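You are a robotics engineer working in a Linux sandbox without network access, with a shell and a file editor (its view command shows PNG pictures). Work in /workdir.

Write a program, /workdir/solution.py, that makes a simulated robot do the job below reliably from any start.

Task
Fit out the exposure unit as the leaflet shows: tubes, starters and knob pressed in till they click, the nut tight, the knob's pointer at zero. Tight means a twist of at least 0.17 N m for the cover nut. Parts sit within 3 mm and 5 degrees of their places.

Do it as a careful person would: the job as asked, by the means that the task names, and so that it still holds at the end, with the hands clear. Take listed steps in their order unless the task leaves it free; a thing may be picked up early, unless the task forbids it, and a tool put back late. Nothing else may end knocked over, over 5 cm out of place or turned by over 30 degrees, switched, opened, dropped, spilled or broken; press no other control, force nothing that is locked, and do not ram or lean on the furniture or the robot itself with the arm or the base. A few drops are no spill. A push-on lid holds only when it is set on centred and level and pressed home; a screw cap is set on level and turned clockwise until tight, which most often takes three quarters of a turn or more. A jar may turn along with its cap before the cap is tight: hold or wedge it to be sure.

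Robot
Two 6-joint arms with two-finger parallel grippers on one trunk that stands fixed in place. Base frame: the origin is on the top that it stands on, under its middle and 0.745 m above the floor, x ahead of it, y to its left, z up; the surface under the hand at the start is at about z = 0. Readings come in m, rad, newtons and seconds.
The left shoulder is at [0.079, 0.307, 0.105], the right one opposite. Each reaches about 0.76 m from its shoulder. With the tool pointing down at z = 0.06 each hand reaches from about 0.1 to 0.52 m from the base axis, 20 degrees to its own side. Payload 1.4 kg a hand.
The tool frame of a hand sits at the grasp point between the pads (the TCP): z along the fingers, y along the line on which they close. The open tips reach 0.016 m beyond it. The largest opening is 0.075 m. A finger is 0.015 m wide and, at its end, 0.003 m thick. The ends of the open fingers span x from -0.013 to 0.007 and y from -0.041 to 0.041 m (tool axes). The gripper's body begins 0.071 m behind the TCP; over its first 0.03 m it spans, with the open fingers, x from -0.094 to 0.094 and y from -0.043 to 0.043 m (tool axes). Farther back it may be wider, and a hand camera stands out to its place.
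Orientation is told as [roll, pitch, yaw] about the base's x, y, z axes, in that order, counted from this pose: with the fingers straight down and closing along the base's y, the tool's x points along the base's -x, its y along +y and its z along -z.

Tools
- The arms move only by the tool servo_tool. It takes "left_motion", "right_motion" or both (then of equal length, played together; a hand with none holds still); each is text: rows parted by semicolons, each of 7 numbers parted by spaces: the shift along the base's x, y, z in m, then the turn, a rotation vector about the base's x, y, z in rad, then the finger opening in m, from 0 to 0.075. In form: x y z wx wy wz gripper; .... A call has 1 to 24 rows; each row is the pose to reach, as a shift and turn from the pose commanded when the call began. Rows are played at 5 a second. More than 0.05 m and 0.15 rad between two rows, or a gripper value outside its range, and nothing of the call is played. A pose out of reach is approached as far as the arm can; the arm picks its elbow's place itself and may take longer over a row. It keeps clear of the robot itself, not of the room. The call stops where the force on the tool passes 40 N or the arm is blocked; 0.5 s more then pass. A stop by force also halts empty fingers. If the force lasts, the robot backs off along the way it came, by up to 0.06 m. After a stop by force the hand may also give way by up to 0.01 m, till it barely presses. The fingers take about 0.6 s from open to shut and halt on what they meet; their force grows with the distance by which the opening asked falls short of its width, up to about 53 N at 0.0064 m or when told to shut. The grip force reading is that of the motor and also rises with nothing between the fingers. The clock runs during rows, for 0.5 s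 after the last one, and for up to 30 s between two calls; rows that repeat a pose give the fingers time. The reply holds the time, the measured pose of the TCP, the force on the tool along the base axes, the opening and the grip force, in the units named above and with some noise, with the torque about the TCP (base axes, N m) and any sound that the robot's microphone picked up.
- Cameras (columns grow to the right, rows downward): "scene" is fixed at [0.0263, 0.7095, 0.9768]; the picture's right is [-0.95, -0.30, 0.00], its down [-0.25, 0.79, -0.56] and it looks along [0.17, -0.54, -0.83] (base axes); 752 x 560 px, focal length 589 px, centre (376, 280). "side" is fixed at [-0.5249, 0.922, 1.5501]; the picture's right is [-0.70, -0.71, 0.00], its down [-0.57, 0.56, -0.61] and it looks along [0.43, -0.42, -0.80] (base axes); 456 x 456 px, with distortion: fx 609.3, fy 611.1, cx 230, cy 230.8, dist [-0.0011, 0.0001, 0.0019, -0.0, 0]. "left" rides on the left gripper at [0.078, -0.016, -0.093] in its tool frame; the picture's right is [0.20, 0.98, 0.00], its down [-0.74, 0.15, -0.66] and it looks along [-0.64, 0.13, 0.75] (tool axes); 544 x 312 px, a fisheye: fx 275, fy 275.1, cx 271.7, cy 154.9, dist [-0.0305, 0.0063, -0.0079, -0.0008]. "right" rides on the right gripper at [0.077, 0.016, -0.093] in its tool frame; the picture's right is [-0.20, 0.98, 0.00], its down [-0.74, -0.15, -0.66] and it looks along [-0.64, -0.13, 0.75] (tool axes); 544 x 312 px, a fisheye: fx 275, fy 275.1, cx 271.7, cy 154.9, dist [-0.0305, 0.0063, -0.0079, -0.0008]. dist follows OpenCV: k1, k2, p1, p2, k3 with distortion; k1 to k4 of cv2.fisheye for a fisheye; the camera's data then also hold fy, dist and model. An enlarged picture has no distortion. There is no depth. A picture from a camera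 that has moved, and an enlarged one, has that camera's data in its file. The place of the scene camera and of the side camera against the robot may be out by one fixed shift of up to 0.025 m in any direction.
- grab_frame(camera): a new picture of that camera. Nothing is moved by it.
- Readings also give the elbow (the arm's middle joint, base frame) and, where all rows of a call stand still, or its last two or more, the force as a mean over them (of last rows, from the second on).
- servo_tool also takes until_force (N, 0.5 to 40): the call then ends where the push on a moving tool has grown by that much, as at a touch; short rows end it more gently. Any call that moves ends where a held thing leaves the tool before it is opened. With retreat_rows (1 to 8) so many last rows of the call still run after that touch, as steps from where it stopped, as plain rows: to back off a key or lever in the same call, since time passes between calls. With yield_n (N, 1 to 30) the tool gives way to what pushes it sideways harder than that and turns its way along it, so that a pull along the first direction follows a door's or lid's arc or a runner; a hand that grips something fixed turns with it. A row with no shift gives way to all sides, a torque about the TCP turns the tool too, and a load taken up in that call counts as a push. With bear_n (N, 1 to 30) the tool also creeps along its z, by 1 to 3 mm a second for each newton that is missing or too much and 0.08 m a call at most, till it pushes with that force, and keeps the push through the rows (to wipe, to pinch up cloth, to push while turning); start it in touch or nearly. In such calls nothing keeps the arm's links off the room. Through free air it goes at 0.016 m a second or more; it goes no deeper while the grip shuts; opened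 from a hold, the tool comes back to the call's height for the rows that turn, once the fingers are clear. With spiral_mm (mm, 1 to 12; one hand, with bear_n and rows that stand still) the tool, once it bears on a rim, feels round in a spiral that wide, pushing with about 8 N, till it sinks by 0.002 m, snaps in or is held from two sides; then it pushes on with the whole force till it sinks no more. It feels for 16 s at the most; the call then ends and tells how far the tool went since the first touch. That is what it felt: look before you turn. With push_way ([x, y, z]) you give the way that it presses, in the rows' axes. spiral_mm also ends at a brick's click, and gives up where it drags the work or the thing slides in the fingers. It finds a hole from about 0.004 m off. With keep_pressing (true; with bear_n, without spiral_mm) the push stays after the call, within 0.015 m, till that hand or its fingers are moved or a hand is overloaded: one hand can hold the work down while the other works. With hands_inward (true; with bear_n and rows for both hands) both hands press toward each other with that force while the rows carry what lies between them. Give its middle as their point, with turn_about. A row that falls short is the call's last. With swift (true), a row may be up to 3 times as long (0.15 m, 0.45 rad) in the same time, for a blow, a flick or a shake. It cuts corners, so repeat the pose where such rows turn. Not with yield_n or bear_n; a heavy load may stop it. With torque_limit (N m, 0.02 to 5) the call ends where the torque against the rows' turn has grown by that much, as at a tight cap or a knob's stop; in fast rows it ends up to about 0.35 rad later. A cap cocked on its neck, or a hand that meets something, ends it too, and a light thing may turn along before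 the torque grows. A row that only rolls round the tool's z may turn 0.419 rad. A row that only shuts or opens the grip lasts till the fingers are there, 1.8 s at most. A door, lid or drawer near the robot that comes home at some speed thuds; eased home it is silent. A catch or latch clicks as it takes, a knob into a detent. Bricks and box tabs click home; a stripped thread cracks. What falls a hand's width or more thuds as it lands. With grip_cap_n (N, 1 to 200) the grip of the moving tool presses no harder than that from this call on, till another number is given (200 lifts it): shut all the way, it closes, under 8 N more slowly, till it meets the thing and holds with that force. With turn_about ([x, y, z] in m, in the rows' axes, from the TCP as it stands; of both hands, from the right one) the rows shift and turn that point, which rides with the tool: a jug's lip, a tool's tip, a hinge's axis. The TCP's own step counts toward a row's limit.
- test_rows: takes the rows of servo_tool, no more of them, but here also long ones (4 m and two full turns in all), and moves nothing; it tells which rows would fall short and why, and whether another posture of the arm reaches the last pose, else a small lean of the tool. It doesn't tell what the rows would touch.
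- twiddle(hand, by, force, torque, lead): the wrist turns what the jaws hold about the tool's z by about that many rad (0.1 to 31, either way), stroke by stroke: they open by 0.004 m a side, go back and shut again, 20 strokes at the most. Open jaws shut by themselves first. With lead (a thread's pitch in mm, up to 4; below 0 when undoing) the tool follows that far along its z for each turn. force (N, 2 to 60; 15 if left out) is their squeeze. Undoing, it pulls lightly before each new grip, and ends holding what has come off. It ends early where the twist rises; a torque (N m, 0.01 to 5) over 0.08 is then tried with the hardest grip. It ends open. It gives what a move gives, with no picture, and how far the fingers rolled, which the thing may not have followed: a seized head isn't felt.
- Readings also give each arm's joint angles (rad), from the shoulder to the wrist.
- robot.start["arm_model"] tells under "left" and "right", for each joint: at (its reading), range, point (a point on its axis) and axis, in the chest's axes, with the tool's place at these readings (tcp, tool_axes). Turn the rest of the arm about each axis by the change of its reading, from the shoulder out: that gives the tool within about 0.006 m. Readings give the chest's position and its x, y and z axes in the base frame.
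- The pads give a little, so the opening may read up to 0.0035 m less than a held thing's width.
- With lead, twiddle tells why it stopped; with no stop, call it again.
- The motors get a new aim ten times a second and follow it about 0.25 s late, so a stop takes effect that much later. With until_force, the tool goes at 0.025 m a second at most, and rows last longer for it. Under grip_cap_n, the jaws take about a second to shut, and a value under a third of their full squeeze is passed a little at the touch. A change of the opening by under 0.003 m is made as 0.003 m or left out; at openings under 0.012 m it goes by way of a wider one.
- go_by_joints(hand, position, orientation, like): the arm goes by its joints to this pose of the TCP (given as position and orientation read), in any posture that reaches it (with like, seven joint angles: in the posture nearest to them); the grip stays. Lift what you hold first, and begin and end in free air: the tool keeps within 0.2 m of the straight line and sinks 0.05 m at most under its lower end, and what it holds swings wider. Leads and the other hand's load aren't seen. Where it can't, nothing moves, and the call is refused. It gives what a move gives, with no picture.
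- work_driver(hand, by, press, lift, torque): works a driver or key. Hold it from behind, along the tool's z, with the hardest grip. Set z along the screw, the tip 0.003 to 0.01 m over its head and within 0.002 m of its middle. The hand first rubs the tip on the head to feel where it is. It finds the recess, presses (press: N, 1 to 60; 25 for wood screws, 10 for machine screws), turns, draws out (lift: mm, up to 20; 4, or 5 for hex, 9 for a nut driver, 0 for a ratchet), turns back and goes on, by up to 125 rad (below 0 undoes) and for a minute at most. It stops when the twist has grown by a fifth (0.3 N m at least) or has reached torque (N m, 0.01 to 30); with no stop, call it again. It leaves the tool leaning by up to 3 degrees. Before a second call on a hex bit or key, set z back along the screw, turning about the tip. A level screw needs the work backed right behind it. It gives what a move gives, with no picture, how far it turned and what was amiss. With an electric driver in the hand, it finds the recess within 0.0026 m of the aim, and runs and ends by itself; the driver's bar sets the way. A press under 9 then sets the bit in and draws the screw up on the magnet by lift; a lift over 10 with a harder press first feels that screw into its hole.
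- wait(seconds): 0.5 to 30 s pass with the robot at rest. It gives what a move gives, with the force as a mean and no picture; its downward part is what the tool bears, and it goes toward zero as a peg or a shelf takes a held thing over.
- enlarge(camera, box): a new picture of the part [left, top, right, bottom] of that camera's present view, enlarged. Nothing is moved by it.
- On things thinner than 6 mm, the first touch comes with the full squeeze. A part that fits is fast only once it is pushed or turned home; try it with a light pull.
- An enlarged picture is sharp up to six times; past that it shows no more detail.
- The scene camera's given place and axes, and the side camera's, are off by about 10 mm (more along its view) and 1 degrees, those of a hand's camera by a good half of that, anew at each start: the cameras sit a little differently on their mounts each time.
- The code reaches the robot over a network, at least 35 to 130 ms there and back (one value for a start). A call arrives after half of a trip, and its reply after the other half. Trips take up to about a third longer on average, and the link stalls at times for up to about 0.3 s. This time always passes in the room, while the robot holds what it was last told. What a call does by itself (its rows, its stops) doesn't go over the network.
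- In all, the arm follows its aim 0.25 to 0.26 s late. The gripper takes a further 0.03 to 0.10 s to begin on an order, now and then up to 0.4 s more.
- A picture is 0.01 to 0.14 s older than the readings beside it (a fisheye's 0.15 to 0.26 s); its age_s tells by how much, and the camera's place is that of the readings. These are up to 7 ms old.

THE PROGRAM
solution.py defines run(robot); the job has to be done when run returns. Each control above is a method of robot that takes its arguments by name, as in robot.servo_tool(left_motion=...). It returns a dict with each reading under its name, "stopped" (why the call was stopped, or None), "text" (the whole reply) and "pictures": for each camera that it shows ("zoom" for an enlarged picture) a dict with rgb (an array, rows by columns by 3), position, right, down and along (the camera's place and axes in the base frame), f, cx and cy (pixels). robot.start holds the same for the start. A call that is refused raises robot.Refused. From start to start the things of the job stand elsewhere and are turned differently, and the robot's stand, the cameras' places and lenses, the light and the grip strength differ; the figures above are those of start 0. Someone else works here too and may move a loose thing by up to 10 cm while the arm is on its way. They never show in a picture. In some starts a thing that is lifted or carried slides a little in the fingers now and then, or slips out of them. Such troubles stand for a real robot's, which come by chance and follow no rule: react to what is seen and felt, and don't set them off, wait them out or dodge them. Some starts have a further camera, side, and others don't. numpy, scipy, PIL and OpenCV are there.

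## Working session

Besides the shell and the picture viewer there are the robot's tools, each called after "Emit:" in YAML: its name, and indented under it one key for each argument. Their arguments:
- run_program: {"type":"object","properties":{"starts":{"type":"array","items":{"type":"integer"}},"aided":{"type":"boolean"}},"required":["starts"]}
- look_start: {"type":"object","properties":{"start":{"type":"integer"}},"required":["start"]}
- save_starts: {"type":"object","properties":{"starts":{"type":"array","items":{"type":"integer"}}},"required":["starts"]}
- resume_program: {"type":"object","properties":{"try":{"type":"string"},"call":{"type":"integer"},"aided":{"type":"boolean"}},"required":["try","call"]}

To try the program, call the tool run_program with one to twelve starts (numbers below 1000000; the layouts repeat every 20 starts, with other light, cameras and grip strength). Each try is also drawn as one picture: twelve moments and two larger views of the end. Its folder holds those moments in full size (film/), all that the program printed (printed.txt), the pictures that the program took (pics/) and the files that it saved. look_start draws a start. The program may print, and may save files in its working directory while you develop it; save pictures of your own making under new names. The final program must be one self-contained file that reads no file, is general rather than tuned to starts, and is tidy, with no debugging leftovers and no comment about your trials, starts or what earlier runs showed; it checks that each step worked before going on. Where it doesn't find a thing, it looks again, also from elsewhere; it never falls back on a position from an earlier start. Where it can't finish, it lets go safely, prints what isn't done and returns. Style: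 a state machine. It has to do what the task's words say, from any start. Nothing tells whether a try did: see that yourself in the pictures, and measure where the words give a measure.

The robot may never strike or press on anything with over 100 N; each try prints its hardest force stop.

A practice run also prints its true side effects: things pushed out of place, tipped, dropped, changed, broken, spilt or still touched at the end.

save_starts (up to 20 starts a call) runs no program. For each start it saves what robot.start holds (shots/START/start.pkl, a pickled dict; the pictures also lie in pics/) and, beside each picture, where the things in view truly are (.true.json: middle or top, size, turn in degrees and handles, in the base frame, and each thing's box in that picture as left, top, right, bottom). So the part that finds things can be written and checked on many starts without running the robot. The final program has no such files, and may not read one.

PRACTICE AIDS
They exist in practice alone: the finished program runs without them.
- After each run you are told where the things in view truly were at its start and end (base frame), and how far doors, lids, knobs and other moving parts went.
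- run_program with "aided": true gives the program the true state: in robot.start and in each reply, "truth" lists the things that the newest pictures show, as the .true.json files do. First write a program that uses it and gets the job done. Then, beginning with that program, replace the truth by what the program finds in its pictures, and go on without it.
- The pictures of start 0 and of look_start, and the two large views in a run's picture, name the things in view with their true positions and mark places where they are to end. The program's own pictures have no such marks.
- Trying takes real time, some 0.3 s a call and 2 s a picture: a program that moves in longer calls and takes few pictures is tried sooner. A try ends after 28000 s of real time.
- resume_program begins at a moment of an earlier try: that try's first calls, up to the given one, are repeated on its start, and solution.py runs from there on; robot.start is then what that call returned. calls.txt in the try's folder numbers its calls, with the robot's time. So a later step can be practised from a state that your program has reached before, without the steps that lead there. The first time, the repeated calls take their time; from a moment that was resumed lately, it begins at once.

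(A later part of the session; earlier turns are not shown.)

```bash
cd /workdir && cat src/c_models.py
```

```text
# ---------------------------------------------------------------- the kit and the hand
# The world frame is the unit's: its origin is the unit's middle on the board's top, x points away from the robot.

TABLE = -0.009
FLOOR, RIM, LEDGE = 0.006, 0.055, 0.047
LAMP_BAY, TIMER_BAY = 0.041, -0.122
HOLDERS, SOCKETS = (-0.067, -0.029, 0.029, 0.067), (-0.069, -0.024, 0.024, 0.069)
SIDES = [*[box(s * 0.096, s * 0.1, -0.165, 0.165, 0, RIM, BLUE) for s in (-1, 1)],
         *[box(-0.1, 0.1, s * 0.161, s * 0.165, 0, RIM, BLUE) for s in (-1, 1)], box(-0.096, 0.096, -0.083, -0.079, FLOOR, RIM, BLUE)]


def unit_shape():
    blocks = [*SIDES, box(-0.1, 0.1, -0.165, 0.165, 0, FLOOR, BLUE),
              box(-0.096, 0.096, -0.079, -0.074, FLOOR, LEDGE, BLUE), box(-0.096, 0.096, 0.156, 0.161, FLOOR, LEDGE, BLUE)]
    for s in (-1, 1):
        blocks.append(box(s * 0.089, s * 0.096, -0.161, -0.083, FLOOR, LEDGE, BLUE))
        mouth, end, back = LAMP_BAY + s * np.array([0.094, 0.1073, 0.112])
        for x in HOLDERS:
            blocks += [box(x - 0.012, x + 0.012, mouth, back, FLOOR, 0.0194, WHITE),
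                       box(x - 0.012, x + 0.012, end, back, FLOOR, 0.0318, WHITE)]
            blocks += [box(x + k * 0.0085, x + k * 0.012, mouth, back, FLOOR, 0.0318, WHITE) for k in (-1, 1)]
    rounds = [(0, TIMER_BAY, 0.003, 0, FLOOR, 0.066, STEEL)]
    for x in SOCKETS:
        rounds += [(x, TIMER_BAY, 0.0145, 0.0111, FLOOR, 0.016, WHITE), (x, TIMER_BAY, 0.0111, 0, FLOOR, 0.008, WHITE)]
    return Shape(blocks, rounds)


UNIT = unit_shape()
SHELL = Shape([*SIDES, box(-0.096, 0.096, -0.161, 0.161, 0, LEDGE, HAND)])  # what shows of the unit whatever is in it

TIP, FRONT = 0.016, 0.006
FINGER = [(0, 0.0113, 0, 0.0029), (0.0243, 0.0325, 0.0004, 0.0066), (0.044, 0.0498, 0.0016, 0.013),
          (0.058, 0.07, 0.002, 0.019), (0.066, 0.098, 0.0025, 0.0235), (0.085, 0.098, 0.0025, 0.024)]
MOUNT = pose((0.0773, -0.016, -0.093), rot((-0.5995, -0.488, 1.3037)))


def hand_shape(opening, shown=0, slack=0.0):
    """The hand in the tool frame, grown by `slack`; the `shown` pieces nearest to the tips count as a model to fit.

    FINGER lists a finger's sections: height over the tip, width, inner face and outer face."""
    blocks = [box(-0.092, 0.012, -0.052, 0.052, -0.095, -0.066, HAND)]
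    for side in (-1, 1):
        cuts = [(TIP - h + slack, (FRONT - width - slack, FRONT + h / 60 + slack, side * (opening / 2 + inner - slack),
                                   side * (opening / 2 + outer + slack))) for h, width, inner, outer in FINGER]
        blocks += [wedge(*a, *b, BLACK if k < shown else HAND) for k, (a, b) in enumerate(zip(cuts, cuts[1:]))]
    return Shape(blocks)


def hand_points(opening):
    """Points on the underside of the hand in the tool frame: those of the fingers, and those of the body."""
    h = np.r_[np.arange(0, 0.03, 0.003), np.arange(0.03, 0.07, 0.005)]
    width, inner, outer = (np.interp(h, *np.array(FINGER)[:, [0, k]].T) for k in (1, 2, 3))
    lines = [(0, inner), (1, inner), (0, outer), (0.5, outer), (1, outer)]
    fingers = [np.c_[FRONT - back * width, side * (opening / 2 + y), TIP - h] for back, y in lines for side in (-1, 1)]
    rail = itertools.product((-0.092, -0.06, -0.025, 0.012), np.linspace(-0.052, 0.052, 9), [-0.068])
    camera = itertools.product((0.066, 0.08), (-0.03, -0.015, 0, 0.015, 0.03), [-0.076])
    behind = itertools.product([0.094], (-0.03, -0.015, 0, 0.015, 0.03), [-0.092])
    return np.vstack(fingers), np.array([*rail, *camera, *behind, (0.03, 0, -0.1), (0.05, 0, -0.095)])


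def grips(points, closing, approach, tilts, depth):
    """Tool poses that pinch at the points, with the tips `depth` past them, tilted about the closing direction."""
    poses = []
    for point, y, tilt in itertools.product(points, (np.array(closing), -np.array(closing)), tilts):
        z = rot(y * tilt * DEG) @ approach
        poses.append(pose(point + z * (depth - TIP), np.c_[np.cross(y, z), y, z]))
    return np.array(poses)


class Kind:
    """A kind of part: its model, where it can be gripped, and where and how it goes into the unit.

    paint: the colour by which it is spotted. turns: the motions that leave the part as it is.
    grips: families of tool poses, each with the width between the pads and a cost for holding badly.
    slants: angles about its y axis by which the hand may lean to reach it; the part then rights itself between the pads.
    Heights over the seat: from `lift` it comes straight down, at `entry` it first meets the unit, under `home` it is
    in, and at `drop` it is let go. guides: the rims that it has to pass (height, direction, dip, leeway).
    A part without guides is a round fit: a peg, or else it has a bore that goes over a pin."""

    def __init__(self, name, paint, shape, grips, turns, seats, lift, entry, home, drop=0.0, guides=(), peg=False,
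                 clicks=False, lean=35, weight=0.2, slants=(0,)):
        self.name, self.paint, self.shape, self.turns, self.seats = name, paint, shape, turns, seats
        self.lift, self.entry, self.home, self.drop = lift, entry, home, drop
        self.guides, self.peg, self.clicks, self.lean = guides, peg, clicks, lean * DEG
        self.slants = np.array([pose(abs(angle) * 1e-4 * EZ, rot(EY * angle * DEG)) for angle in slants])
        self.weight, self.radius = weight, norm(shape.points, axis=1).max()
        self.round, self.small, self.broad = len(turns) > 2, self.radius < 0.05, np.all(shape.hi[:2] > 0.03)
        self.cloud = shape.points[np.unique(np.round(shape.points / min(self.radius / 4, 0.008)), axis=0, return_index=True)[1]]
        if self.broad:
            underside = np.mgrid[shape.lo[0]:shape.hi[0]:0.018, shape.lo[1]:shape.hi[1]:0.018, shape.lo[2]:0:1]
            self.cloud = np.vstack([self.cloud, underside.reshape(3, -1).T])
        free = [(G, width, cost) for width, cost, poses in grips for G in poses
                if not shape.contains(apply(G, np.vstack(hand_points(width + 0.004))), 0.0005).any()]
        self.grips, self.widths, costs = (np.array(column) for column in zip(*free))
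        self.costs = costs + 12 * norm(self.grips[:, :3, 3] * (1, 1, self.round), axis=1) * (not self.small)

    def nearest(self, T, other):
        """Of the poses that look just like T, the one nearest to the other."""
        T = min(T @ self.turns, key=lambda turned: norm(turned[:3, 2 * self.round:3] - other[:3, 2 * self.round:3]))
        return pose(T[:3, 3], turn_onto(other[:3, 2], T[:3, 2]) @ other[:3, :3]) if self.round else T

    def lies_in(self, T, seat):
        """Whether a part at T has entered the seat, though it may not be home."""
        off = gap(T, self.nearest(seat, T))
        return norm(off[:2]) < 0.005 and -0.008 < off[2] < self.home + 0.002 and norm(off[3:5]) < 8 * DEG

    def tidy(self, T):
        """The pose of a round part with its x axis upward, so that its grips come out level."""
        if not self.round or abs(T[2, 2]) > 0.999:
            return T
        y = unit(np.cross(T[:3, 2], EZ))
        return pose(T[:3, 3], np.c_[np.cross(y, T[:3, 2]), y, T[:3, 2]])

    def resting(self, R, x, y, level):
        """The pose with this attitude in which the part just touches the level."""
        return pose((x, y, level - (self.shape.points @ R[2]).min()), R)


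TILTS, STEEP = np.arange(-40, 41, 8), np.r_[-np.arange(46, 181, 7), np.arange(46, 181, 7)]
ALONG_Y, LYING = np.c_[EZ, EX, EY], np.c_[EZ, -EY, EX]


def round_grips(height):
    return np.vstack([grips([EZ * height], EY, -EZ, TILTS, 0.007), grips([EZ * height], EY, -EZ, STEEP, 0.005)])


REFLECTOR = Kind(
    "reflector", STEEL,
    Shape([box(-0.0945, 0.0945, -0.0925, 0.0925, -0.012, -0.011, STEEL), box(-0.0018, 0.0018, -0.0925, 0.0925, -0.011, 0.0115, STEEL),
           *[box(s * 0.093, s * 0.0945, -0.0925, 0.0925, -0.011, -0.0003, STEEL) for s in (-1, 1)]]),
    [(0.006, 0, grips([(0, y, 0.003) for y in (-0.04, -0.02, 0, 0.02, 0.04)], EX, -EZ, TILTS, 0.009))], spins(2),
    [pose((0, LAMP_BAY, FLOOR + 0.012))], lift=0.07, entry=RIM - FLOOR, home=0.006, weight=1.8,
    slants=(0, -8, 8, -16, 16, -24, 24), guides=[(0.049, EX, 0.0065, 0.003), (0.026, EY, 0.0055, 0.003)])
TUBE = Kind(
    "tube", VIOLET,
    Shape(rounds=[(0, 0, 0.00785, 0, -0.098, 0.098, VIOLET), (0, 0, 0.00785, 0, -0.106, -0.098, STEEL), (0, 0, 0.00785, 0, 0.098, 0.106, STEEL)]),
    [(0.015, cost, grips([EZ * z for z in (-0.048, 0, 0.048)], EY, -EX, TILTS, depth)) for depth, cost in ((0.007, 0), (0.004, 1))],
    np.array([pose(R=rot(EX * flip) @ rot(EZ * roll)) for flip in (0, np.pi) for roll in (0, -0.15, 0.15)]),
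    [pose((x, LAMP_BAY, 0.0277), ALONG_Y) for x in HOLDERS], lift=0.04, entry=0.012, home=0.005, clicks=True,
    guides=[(0.012, EY, 0.0045, 0.005)])
STARTER = Kind(
    "starter", GREEN,
    Shape(rounds=[(0, 0, 0.01065, 0, -0.017, 0.0027, WHITE), (0, 0, 0.01065, 0, 0.0027, 0.0096, GREEN), (0, 0, 0.01065, 0, 0.0096, 0.017, WHITE)]),
    [(0.021, 0, round_grips(0.01)), (0.035, 0, grips([EZ * 0], EZ, -EX, TILTS, 0.004))], spins(24),
    [pose((x, TIMER_BAY, 0.0255)) for x in SOCKETS], lift=0.045, entry=0.008, home=0.0045, peg=True, clicks=True)
COVER = Kind(
    "timer cover", BLACK,
    Shape([box(-0.095, 0.095, -0.038, 0.038, -0.013, -0.005, BLACK), box(0.03, 0.08, -0.0043, 0.0043, -0.005, 0.013, BLACK)],
          [(-0.056, 0, 0.0027, 0, -0.005, 0.005, STEEL), (0, 0, 0.0033, 0, -0.005, -0.0049, STEEL)]),
    [(0.0095, 0, grips([(x, 0, 0.005) for x in (0.038, 0.05)], EY, -EZ, TILTS, 0.007))], spins(1),
    [pose((0, TIMER_BAY, LEDGE + 0.013))], lift=0.035, entry=0.019, home=0.004, weight=1.2)
NUT = Kind(
    "nut", BRASS,
    Shape(rounds=[(0, 0, 0.0118, 0.0033, -0.003, 0.008, BRASS), (0, 0, 0.0075, 0.0033, -0.008, -0.003, BRASS)]),
    [(0.0232, 0, round_grips(0.003)), (0.0164, 0, grips([EZ * 0], EZ, -EX, TILTS, 0.004))], spins(24),
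    [pose((0, TIMER_BAY, RIM + 0.008))], lift=0.025, entry=0.011, home=0.008, drop=0.004, lean=25)
POINTER = box(0.002, 0.0135, -0.0014, 0.0014, 0.0087, 0.009, WHITE)
KNOB_BODY = [(0, 0, 0.0148, 0.003, -0.009, 0, RED), (0, 0, 0.0148, 0, 0, 0.0087, RED)]
KNOB = Kind(
    "knob", RED,
    Shape([POINTER], KNOB_BODY),
    [(0.03, 0, combine(spins(12)[:6], grips([EZ * 0.002], EY, -EZ, [-48, *TILTS, 48], 0.006))),
     (0.03, 1, combine(spins(24)[:12], grips([EZ * 0], EY, -EZ, np.outer((-1, 1), (55, 62, 90, 127, 135, 143)).flat, 0.004)))], spins(1),
    [pose((-0.056, TIMER_BAY, RIM + 0.009))], lift=0.025, entry=0.01, home=0.006, clicks=True)
PANE = Kind(
    "pane", BLACK,
    Shape([box(s * 0.083, s * 0.095, -0.119, 0.119, -0.009, 0.0087, BLACK) for s in (-1, 1)]
          + [box(-0.083, 0.083, s * 0.107, s * 0.119, -0.009, 0.0087, BLACK) for s in (-1, 1)]),
    [(0.012, 0, combine(spins(2), grips([(*middle + along * np.cross(across, EZ)[:2], 0.003 + abs(tilt) * 7e-5)], across, -EZ, [tilt], 0.006)))
     for middle, across in (((0.089, 0), EX), ((0, 0.113), EY)) for along in (-0.03, 0, 0.03) for tilt in TILTS],
    spins(2), [pose((0, LAMP_BAY, LEDGE + 0.009))], lift=0.03, entry=0.008, home=0.0055, drop=0.004, lean=41, weight=2.0,
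    guides=[(0.008, EX + EY, 0.003, 0.003)])
KINDS = (REFLECTOR, TUBE, STARTER, COVER, NUT, KNOB, PANE)

BOARD_EDGES = (-0.195, 0.375, -0.47, 0.47)
BOARD = Shape([box(*BOARD_EDGES, TABLE, 0, GROUND)])
LEAFLET = Shape([box(0.17 + h / 2, 0.37, -0.215, 0.215, 0, h + 0.055, HAND) for h in (0, 0.055, 0.11, 0.165, 0.22)])
WALLS = Shape([box(0.39, 0.5, -0.9, 1, 0, 1, HAND), box(-0.7, 0.5, -0.9, -0.68, 0, 1, HAND)])
TUBE_REST = Shape([box(-0.18, -0.04, y0, y1, 0, top, BLACK) for y0, y1, top in ((0.255, 0.395, 0.004), (0.255, 0.265, 0.018), (0.385, 0.395, 0.018))])
CRADLE = 0.0113
POSTS = np.array([(0, 0, 0), (0.06, 0.3, 0), (0.06, -0.3, 0)])  # the mast and the shoulders, in the robot's base frame
FEET = [box(0.02, 0.1, y - 0.1, y + 0.1, 0, 0.022, HAND) for y in POSTS[1:, 1]]
STAND = Shape(FEET, [(0, 0, 0.065, 0, 0, 0.3, HAND), *[(x, y, 0.055, 0, 0, 0.16, HAND) for x, y, _ in POSTS[1:]]])
KEEP_OUT = Shape(FEET, [(0, 0, 0.07, 0, 0, 0.3, HAND),
                        *[(x, y, r, 0, 0, top, HAND) for x, y, _ in POSTS[1:] for r, top in ((0.08, 0.12), (0.07, 0.17))]])
```

```bash
cd /workdir && cat src/f_search.py src/f_plan.py
```

```text
# ---------------------------------------------------------------- finding things

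AREA = np.array([(-0.36, -0.66), (0.37, 0.62)])


def turned(attitudes, count):
    return combine(spins(count), np.array([pose(R=R) for R in attitudes]))


def lies(kind):
    """The attitudes, all the way round, in which a part may lie."""
    if not kind.small:
        return turned([LYING if kind is TUBE else np.eye(3)], 60)[:60 // min(len(kind.turns), 2)]
    standing = spins(24 // len(kind.turns))
    return np.vstack([standing, [pose(R=DOWN)], turned([LYING], 24)])


def on_table(P):
    return np.all((P[..., :2] > AREA[0]) & (P[..., :2] < AREA[1]), axis=-1)


def within_unit(T):
    return np.all(np.abs(T[:2, 3]) < UNIT.hi[:2])


def spots(view, paint, least, most):
    """The middles of the patches of a paint whose area (square metres) lies within the bounds, largest first."""
    mask = (view.painted()[paint] & view.open).astype(np.uint8)
    _, _, stats, middles = cv2.connectedComponentsWithStats(mask)
    areas = stats[1:, cv2.CC_STAT_AREA] * view.pixel_size(view.on_level(middles[1:], 0)) ** 2
    return [middles[1 + k] for k in np.argsort(-areas) if least < areas[k] < most]


def best_fit(view, shape, starts, others, least):
    """Of the fits from these starting poses, the one that matches best and is none of the other bodies; None if its
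    support, its likeness or the share of it that is in sight is under the least."""
    rated = []
    for T in starts:
        fit = Fit([view], shape, T, spread(0.008, (6, 6, 8)), others, widths=(8, 5, 3, 2, 1.5, 1))
        alike, fit.shown = likeness(view, shape, fit.T, others)
        known = any(body is shape and shape.contains(apply(inv(at), fit.T[:3, 3]), 0.003) for body, at in others)
        if np.all(np.array([fit.support, alike, fit.shown]) > least) and not known:
            rated.append((fit.support + alike + 0.3 * fit.shown, fit))
    return max(rated, key=lambda entry: entry[0])[1] if rated else None


def find_unit(view, shape):
    """The unit, anywhere in the view, with its front toward the robot."""
    view.blank_out([])
    top = view.levelled(0.003)
    for uv in spots(view, BLUE, 0.008, 0.3)[:2]:
        middle = view.on_level(uv, 0.04)[:2]
        starts = [pose((*middle, z), yaw=yaw * DEG) for yaw in range(-48, 49, 6) for z in (-0.02, 0, 0.02)]
        found = search(top, shape, starts, grid(0.11, 0.008), 2, keep=6, spacing=7)
        fit = best_fit(view, shape, [T for _, T in found], [], (0.5, 0.5, 0.4))
        if fit and on_table(fit.T[:3, 3]) and fit.T[2, 2] > np.cos(7 * DEG):
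            return fit
    return None


def likely_poses(view, kind, level):
    """A few rough poses in which a large part may lie on this level; it may be only partly in sight."""
    top, found, poses = view.levelled(0.003), [], []
    painted = view.painted()[kind.paint][view.pixels(view.project(top.on_level(top.lattice(1), 0)))] & top.open
    painted, sample = ndimage.maximum_filter(painted, 9), kind.shape.points[::len(kind.shape.points) // 24]
    tile = np.array([(x, y, 0) for x in np.arange(-0.1, 0.1, 0.007) for y in np.arange(-0.1, 0.1, 0.007)])
    for middle, lie in itertools.product(view.T[:3, 3] * (1, 1, 0) + grid(0.25, 0.2), lies(kind)):
        T = kind.resting(lie[:3, :3], *middle[:2], level)
        pixels = top.pixels(top.project(apply(T, sample)[:, None] + tile))
        likely = on_table(middle + tile) & (painted[pixels].mean(0) > 0.45) & ((painted | ~top.open)[pixels].mean(0) > 0.85)
        if likely.any():
            found += search(top, kind.shape, [T], tile[likely], 1.5, spacing=5)
    for _, T in sorted(found, key=lambda entry: -entry[0]):
        if len(poses) < 4 and all(norm(gap(T, other) * (1, 1, 0, 0, 0, 0.1)) > 0.015 for other in poses):
            poses.append(T)
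    return poses


def find_on_table(view, kind, others):
    """A large part that lies flat on the table."""
    return best_fit(view, kind.shape, likely_poses(view, kind, 0), others, (0.56, 0.85, 0.5))


def find_on_unit(view, kind, others):
    """A large part that lies on, in or against the unit, perhaps aslant."""
    starts = [T for level in (0.025, 0.05) for T in likely_poses(view, kind, level) if np.all(np.abs(T[:2, 3]) < UNIT.hi[:2] + 0.06)]
    for _ in range(3):
        starts += kind.seats
        starts += [moved(starts[k % len(starts)], *CHANCE.normal(0, [(0.01, 0.01, 0.004), (0.06, 0.06, 0.03)])) for k in range(30)]
        fit = best_fit(view, kind.shape, starts, others, (0.5, 0.62, 0.5))
        starts = [fit.T] if fit else []
    return fit


def find_small(view, kind, place, level, others):
    """A small part, in an enlarged view of its place; it may stand, lie or be upside down."""
    starts = np.array([kind.resting(T[:3, :3], *place[:2], level) for T in lies(kind)])
    postures = [starts[np.rint(starts[:, 2, 2]) == up] for up in (1, 0, -1)]
    found = [T for poses in postures for _, T in search(view, kind.shape, poses, grid(0.016, 0.0015), 4, others, 3, 5)]
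    return best_fit(view, kind.shape, found, others, (0.5, 0.62, 0.7))


def in_sight(view, P, others):
    """The pixels of these points, and which of them the view shows."""
    eye, uv = view.T[:3, 3], view.project(P)
    depth = cast([*others, *view.cover], eye, unit(P - eye))[0]
    return view.pixels(uv), view.inside(uv) & (depth > norm(P - eye, axis=1) - 0.004)


def to_its_caps(view, T, others):
    """A tube's pose, slid along its axis to where the picture shows its coloured length."""
    z, shifts = np.arange(-210, 211) * 0.001, np.arange(-100, 101) * 0.001
    facing = unit(apply(inv(T), view.T[:3, 3]) * (1, 1, 0))
    lines = [z[:, None] * EZ + 0.0075 * rot(a * EZ) @ facing for a in np.linspace(-1.05, 1.05, 7)]
    pixels, shown = in_sight(view, apply(T, np.vstack(lines)), others)
    shown &= ~view.blown[pixels] & (view.rgb[pixels][:, 1] > 45)
    usable, coloured = (mask.reshape(len(lines), -1).sum(0) for mask in (shown, shown & view.painted()[VIOLET][pixels]))
    violet, plain = 2 * coloured > usable, (usable > 1) & (coloured == 0)
    wrong = np.where(np.abs(z - shifts[:, None]) < 0.098, plain, violet).sum(1) + 50 * np.abs(shifts)
    return T @ pose(shifts[wrong.argmin()] * EZ) if wrong.min() < wrong[len(shifts) // 2] - 2.5 else T


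def to_its_ends(view, T, others):
    """The reflector's pose, slid along its rib to where its ends match best."""
    fits = [Fit([view], REFLECTOR.shape, T @ pose(0.006 * k * EY), spread(0.002, 0.5), others, widths=(3, 1.5, 1)) for k in range(-3, 4)]
    best = max(fits, key=lambda fit: fit.support)
    return T @ pose((inv(T) @ best.T)[1, 3] * EY) if best.support > fits[3].support + 0.025 else T


def to_its_dial(view, T, others):
    """The cover's pose, turned end for end if the dial's figures show at the other end."""
    dial, contrasts = np.mgrid[-0.085:-0.02:0.0015, -0.032:0.032:0.0015, -0.005:0:1].reshape(3, -1).T, []
    for option in T @ spins(2):
        pixels, shown = in_sight(view, apply(option, dial[np.abs(dial[:, 1]) > 0.012]), others)
        light = view.channels[pixels][shown, 0]
        contrasts.append(np.percentile(light, 97) - np.percentile(light, 65) if shown.mean() > 0.5 else 25)
    return T @ spins(2)[int(contrasts[1] > contrasts[0] + 10)]


def to_its_collar(view, T, others):
    """The nut's pose, turned over if its collar shows on the other side."""
    kept, turned_over = (Fit([view], NUT.shape, option, spread(0.002, 2), others, widths=(5, 3, 1.5, 1)) for option in (T, T @ pose(0.005 * EZ, DOWN)))
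    return turned_over.T if turned_over.support > max(kept.support + 0.1, 0.6) else T


def to_its_pointer(view, T, others):
    """The knob's pose, turned about its axis, or over, to where its pointer shows."""
    options = combine(np.array([T, T @ pose(R=DOWN)]), spins(120))
    lines = apply_all(options, np.linspace((0.005, 0, 0.009), (0.012, 0, 0.009), 8))
    pixels, shown = in_sight(view, lines.reshape(-1, 3), [(KNOB.shape, T), *others])
    white = (shown & view.painted()[WHITE][pixels] & (view.rgb[pixels][:, 1] > 90)).reshape(2, 120, -1).mean(2)
    best = ndimage.uniform_filter1d(white, 7, mode="wrap").argmax()
    return options[best] if white.flat[best] > 0.6 and white[0, 0] < 0.2 else T


def put_right(view, kind, T, others):
    """The pose T, corrected in what the outline of a part leaves in doubt."""
    remedy = {TUBE: to_its_caps, REFLECTOR: to_its_ends, COVER: to_its_dial, NUT: to_its_collar, KNOB: to_its_pointer}.get(kind)
    return remedy(view, T, others) if remedy else T


def settled(kind, T, eye, terrain, board):
    """The pose T, moved along the line of sight until the part rests on what is under it, and its covariance."""
    if kind.broad and within_unit(T) or any(kind.lies_in(T, seat) for seat in kind.seats):
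        return T, spread(0.003, 3)
    up, rough = T[2, :3], T
    flat = EZ * np.sign(up[2]) if abs(up[2]) > 0.7 else unit(up * (1, 1, 0))
    for _ in range(2):
        levels = terrain.maps[0][terrain.cells(apply(T, kind.cloud))]
        if kind is TUBE and TUBE_REST.contains(apply(inv(board) @ T, [(0, 0, -0.05), (0, 0, 0.05)]), 0.015).all():
            levels = np.full(len(levels), CRADLE)
        share = np.mean(levels == levels.max())
        level = share > 0.6 and flat @ up > np.cos((20 if share > 0.95 and kind.small else 5) * DEG)
        R = turn_onto(rough[:3, :3] @ flat, EZ) @ rough[:3, :3] if level else rough[:3, :3]
        z = kind.resting(R, 0, 0, levels.max())[2, 3] if level else (levels - kind.cloud @ R[2]).max()
        T = pose(eye + (T[:3, 3] - eye) * (z - eye[2]) / (T[2, 3] - eye[2]), R)
    if abs(z - rough[2, 3]) > 0.013:
        return rough, spread(0.005, 5)
    return T, spread((0.004, 0.004, 0.001), (1.5, 1.5, 4)) if level else spread(0.004, 5)
# ---------------------------------------------------------------- planning

SPARE = 0.012
CHANCE = np.random.default_rng(2)


def cheapness(option):
    """Sorts options, each a cost and what it buys."""
    return option[0]


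class Terrain:
    """Height maps of all that stands on the table, grown sideways by several margins."""

    CELL, CORNER, SIZE = 0.002, np.array([-0.7, -0.9]), (600, 950)
    MARGINS = (0.002, 0.004, 0.008, 0.014, 0.024, 0.05)

    def __init__(self, pieces):
        top, self.maps, reached = np.full(self.SIZE, TABLE, np.float32), {}, 0
        for P in sorted(pieces, key=lambda P: P[:, 2].max()):
            corners = np.rint((P[:, :2] - self.CORNER) / self.CELL).astype(np.int32)
            cv2.fillConvexPoly(top, cv2.convexHull(corners[:, ::-1].copy()), float(P[:, 2].max()))
        for margin in (0, *self.MARGINS):
            ticks = np.arange(-round((margin - reached) / self.CELL), round((margin - reached) / self.CELL) + 1)
            top = cv2.dilate(top, (np.hypot(*np.meshgrid(ticks, ticks)) <= ticks[-1] + 0.45).astype(np.uint8))
            self.maps[margin], reached = top.ravel(), margin

    def cells(self, P):
        i, j = np.moveaxis(np.rint((P[..., :2] - self.CORNER) / self.CELL).astype(int), -1, 0)
        return np.clip(i, 0, self.SIZE[0] - 1) * self.SIZE[1] + np.clip(j, 0, self.SIZE[1] - 1)

    def headroom(self, P, margins):
        """For each margin, the least height of the points over the map grown by it."""
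        cells = self.cells(P)
        return np.array([(P[..., 2] - self.maps[margin][cells]).min(-1) for margin in margins])

    def clearance(self, P):
        """About how near the points come to anything, up to the widest margin."""
        return np.minimum(self.headroom(P, self.MARGINS).T, self.MARGINS).max(-1)


def arm_points(arm, links):
    """Points along the middle of the forearm and the wrist."""
    places = apply(arm.base, arm.linkage.joints(links)[0])
    return np.concatenate([np.linspace(places[..., k, :], places[..., k + 1, :], 5, axis=-2) for k in (2, 3)], -2)


def rate(arm, terrain, tools, opening, lift):
    """What it costs to work at each of the tool poses: infinite where it is out of reach or blocked."""
    if len(tools) > 20000:
        return np.concatenate([rate(arm, terrain, half, opening, lift) for half in np.array_split(tools, 2)])
    links = arm.links_for(tools)
    room = np.minimum(arm.room(links), arm.room(arm.links_for(raised(tools, lift))))
    cost = np.interp(room, (0.05, 0.1, 0.2, 0.4), (3.5, 1.4, 0.55, 0), left=np.inf) + 1.2 * (1 + tools[:, 2, 2])
    usable, (fingers, body) = np.flatnonzero(np.isfinite(cost)), hand_points(opening)
    for k in np.array_split(usable, 1 + len(usable) // 1500):
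        cost[k] += np.interp(terrain.clearance(apply_all(tools[k], body)), (0.004, 0.008, 0.014, 0.024), (4, 1.5, 0.5, 0), left=np.inf)
        cost[k] += np.where(terrain.clearance(arm_points(arm, links[k])) < 0.05, np.inf, 0)
        k = k[np.isfinite(cost[k])]
        blocked = terrain.headroom(apply_all(tools[k], fingers), (0, 0.002, 0.004, 0.008)) < 0.001
        cost[k] += np.where(blocked[0], np.inf, (4, 1, 0.3) @ blocked[1:])
    return cost


def rate_grips(arm, terrain, kind, sites, lift):
    """The cost of each grip (columns) at each of the part's poses (rows)."""
    cost = np.zeros((len(sites), len(kind.grips)))
    for width in np.unique(kind.widths):
        chosen = kind.widths == width
        cost[:, chosen] = rate(arm, terrain, combine(sites, kind.grips[chosen]), width + SPARE, lift).reshape(len(sites), -1)
    return cost


def rest_sites(terrain, kind, count):
    """Poses in which the part can be put down on free ground, and what it costs to let go of it in each."""
    attitudes = [(LYING if kind is TUBE else np.eye(3), 0.0)]
    if kind.small:
        attitudes += [(LYING, 0.0), *[(rot(EY * lean * DEG), (lean / 12) ** 2) for lean in (7, 14, 20)]]
    if kind is KNOB:
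        attitudes = [(R @ spin[:3, :3], cost) for R, cost in attitudes + attitudes[1:2] for spin in spins(24)]
    samples = CHANCE.uniform((-0.3, -0.5, 0), (0.25, 0.45, 2 * np.pi), (5 * count, 3))
    chosen = CHANCE.integers(len(attitudes), size=len(samples))
    lying = np.array([kind.resting(R, 0, 0, 0) for R, _ in attitudes])[chosen]
    sites = np.array([pose((x, y, 0), yaw=yaw) for x, y, yaw in samples]) @ lying
    around = terrain.maps[0][terrain.cells(sites[:, None, :2, 3] + 0.025 * spins(8)[:, :2, 0])]
    level = terrain.maps[0.004][terrain.cells(apply_all(sites, kind.cloud))].max(1)
    sites[:, 2, 3] += level
    uneven = around.min(1) < level
    crowded = terrain.headroom(apply_all(sites, kind.cloud), (0.008, 0.014, 0.024)) < -0.001
    free = (level <= 0) & ~crowded[0] & (~uneven | kind.broad)
    costs = np.array([cost for _, cost in attitudes])[chosen] + 0.5 * crowded.sum(0) + uneven
    return sites[free][:count], costs[free][:count]


class Move:
    """One pick and one place: which arm takes the part with which grip, by which way it comes, and where it puts it."""

    REGRASP = 6.0

    def __init__(self, bench, part, seats, whim=0.0):
        """Plans the first move of the cheapest way of the part to one of the seats; whim varies the grip."""
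        kind, arms = part.kind, bench.arms
        ground, terrains = bench.terrain(without=part), [bench.terrain(arm, part) for arm in arms]
        poses = kind.tidy(part.T) @ kind.turns
        starts, goals = combine(poses, kind.slants), raised(combine(np.array(seats), kind.turns), kind.drop)
        leaning = np.arccos(np.clip(-(goals[0] @ kind.grips)[:, 2, 2], -1, 1)) > kind.lean
        awkward = np.tile(40 * norm(kind.slants[:, 2, :2], axis=1), len(poses))[:, None, None]
        dislike = kind.costs + awkward + whim * CHANCE.random((len(arms), len(kind.grips)))

        def costs(sites, lift, terrains=terrains):
            return np.stack([rate_grips(arm, terrain, kind, sites, lift) for arm, terrain in zip(arms, terrains)], 1)

        taking, sites = costs(starts, 0.05) + dislike, goals
        putting = costs(goals, kind.lift) + np.where(leaning, 10 if kind.broad else np.inf, 0)
        if (taking.min(0) + putting.min(0)).min() > self.REGRASP + 1:
            rests, release = rest_sites(ground, kind, 150000 // len(kind.grips))
            release += 4 * norm(rests[:, :3, 3] - part.T[:3, 3], axis=1)
            cramped = [terrain.headroom(apply_all(rests, kind.cloud), [0.008])[0] < -0.001 for terrain in terrains]
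            there = costs(rests, 0.05) + np.where(cramped, np.inf, 0).T[..., None]
            for _ in range(2):
                onward = (there + putting.min(0)).min((1, 2)) + release + self.REGRASP
                putting = np.vstack([putting[:len(goals)], there + onward[:, None, None]])
            sites = np.vstack([goals, rests])
        total = taking + putting.min(0)
        close = np.isinf(total).all()
        if close:
            away = unit(min((part.T[:3, 3] - apply(arms[0].base, POSTS)) * (1, 1, 0), key=norm))
            leaning_away = -(starts[:, None] @ kind.grips)[:, None, :, :3, 2] @ away
            total = costs(starts, 0, [ground, ground]) + dislike + putting.min(0) + 30 * (1 - leaning_away)
        for s, a, g in zip(*np.unravel_index(np.argsort(total, axis=None)[:120], total.shape)):
            self.cost, self.arm, self.width, site = total[s, a, g], arms[a], kind.widths[g], putting[:, a, g].argmin()
            self.start, self.grip, self.end = poses[s // len(kind.slants)], kind.grips[g], sites[site]
            self.aim = inv(self.start) @ starts[s] @ self.grip
            self.seat = seats[site // len(kind.turns)] if site < len(goals) else None
            self.way = np.array([0.05 * EZ, 0 * EZ])
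            if not close or np.isinf(self.cost) or self.slants_in(bench, ground, terrains[a], 0.08 / (1 + whim) ** 2):
                return
        self.cost = np.inf

    def backed_off(self, tool, share):
        """The tool pose, taken back by a share of the way that it comes by."""
        return moved(tool, *(share * self.way))

    def slants_in(self, bench, ground, terrain, beyond):
        """Takes a slanting way to a grip close by the robot's own body; tells whether it is free and the robot allows it."""
        arm, tool = self.arm, self.start @ self.aim
        out = unit(-tool[:3, 2] * (1, 1, 0))
        self.way = np.array([0.08 * out + 0.04 * EZ, 16 * DEG * np.cross(out, EZ)])
        tools = np.array([self.backed_off(tool, share) for share in (1, 0.7, 0.4, 0, -beyond)])
        if np.isinf(rate(arm, terrain, tools[:1], WIDE, 0)[0] + rate(arm, ground, tools[1:3], self.width + SPARE, 0).sum()):
            return False
        bench.travel(arm, arm.parked)
        return arm.would_reach(arm.links_for(tools), self.width + SPARE)


def lifted(arm, links, height):
    """The joint angles with the tool that much higher, leaning outward as far as the arm needs."""
    T, across = raised(arm.tool_at(links), height), arm.linkage.joints(links)[1][1] @ arm.base[:3, :3].T
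    options = arm.links_for(np.array([moved(T, turn=-lean * DEG * across) for lean in (0, 8, 16, 24, 32, 40)]))
    return next(iter(options[arm.room(options) > 0.05]), links)


def route(arm, terrain, goal):
    """The joint angles by way of which the arm gets to the goal, low and with the hand and its load clear of all."""
    if not arm.room(goal) > -0.02:
        raise Trouble(f"the {arm.name} arm cannot reach there")
    here, (fingers, body) = arm.links, hand_points(arm.width)
    cloud = np.vstack([fingers[::3], body, *([apply(arm.grip, arm.held.kind.cloud)] if arm.held else [])])

    def leg(a, b, upright=False):
        """The cost of going from a to b; straight up from a, or out of a tight spot, it only has to get no nearer to things."""
        links = np.linspace(a, b, 2 + int(np.abs(b - a).sum() / 0.05))
        P = apply_all(arm.tool_at(links), cloud)
        clear = np.minimum(terrain.clearance(P), terrain.clearance(arm_points(arm, links)) - 0.026)
        worst = clear.min() + upright * max(0.024 - clear[0], 0)
        way_out = a is here and clear.min() > clear[0] - 0.001 and clear[-1] > 0.004
        length = norm(np.diff(P, axis=0), axis=2).mean(1).sum()
        risk = np.interp(worst, (0.0039, 0.008, 0.014, 0.024), (4, 0.8, 0.2, 0), left=9 if way_out else np.inf)
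        return (length + 0.05) * (1 + 3 * P[..., 2].mean() * bool(arm.held)) + risk

    def rises(links):
        steps = [lifted(arm, links, height) for height in (0.015, 0.03, 0.05, 0.08, 0.12)]
        return [(0.0, [links]), *[(leg(links, up, True), [links, up]) for up in steps if up is not links]]

    starts, ends = rises(here), rises(goal)
    ways = [(c + leg(a[-1], b[-1]) + d, a + b[::-1]) for (c, a), (d, b) in itertools.product(starts, ends)]
    direct = norm(gap(arm.tool_at(goal), arm.tool)[:3]) + 0.1 * np.abs(goal - here).sum()
    for count in (60, 200) if min(cost for cost, _ in ways) > 2 * direct + 0.3 else ():
        between = arm.tool_at(here + CHANCE.uniform(0.1, 0.9, (6 * count, 1)) * (goal - here))
        nudges = CHANCE.normal((0, 0, 0.04, 0, 0, 0), (0.06, 0.06, 0.03, 0.1, 0.1, 0.25), (6 * count, 6))
        vias = arm.links_for(np.array([moved(T, nudge[:3], nudge[3:]) for T, nudge in zip(between, nudges)]))
        vias = vias[arm.room(vias) > 0.03]
        vias = vias[terrain.clearance(apply_all(arm.tool_at(vias), cloud)) > 0.013][:count]
        outward, homeward = ([min(((cost + leg(way[-1], via), way + [via]) for cost, way in side), key=cheapness) for via in vias]
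                             for side in (starts, ends))
        ways += [(c + d, a + b[-2::-1]) for (c, a), (d, b) in zip(outward, homeward)]
        if min(cost for cost, _ in ways) > 3:
            pairs = itertools.product(*[[entry for entry in side if entry[0] < np.inf][:25] for side in (outward, homeward)])
            ways += [(c + leg(a[-1], b[-1]) + d, a + b[::-1]) for (c, a), (d, b) in pairs]
        if min(cost for cost, _ in ways) < 3:
            break
    cost, way = min(ways, key=cheapness)
    if not np.isfinite(cost):
        raise Trouble(f"the {arm.name} arm has no free way")
    return way[1:]
```

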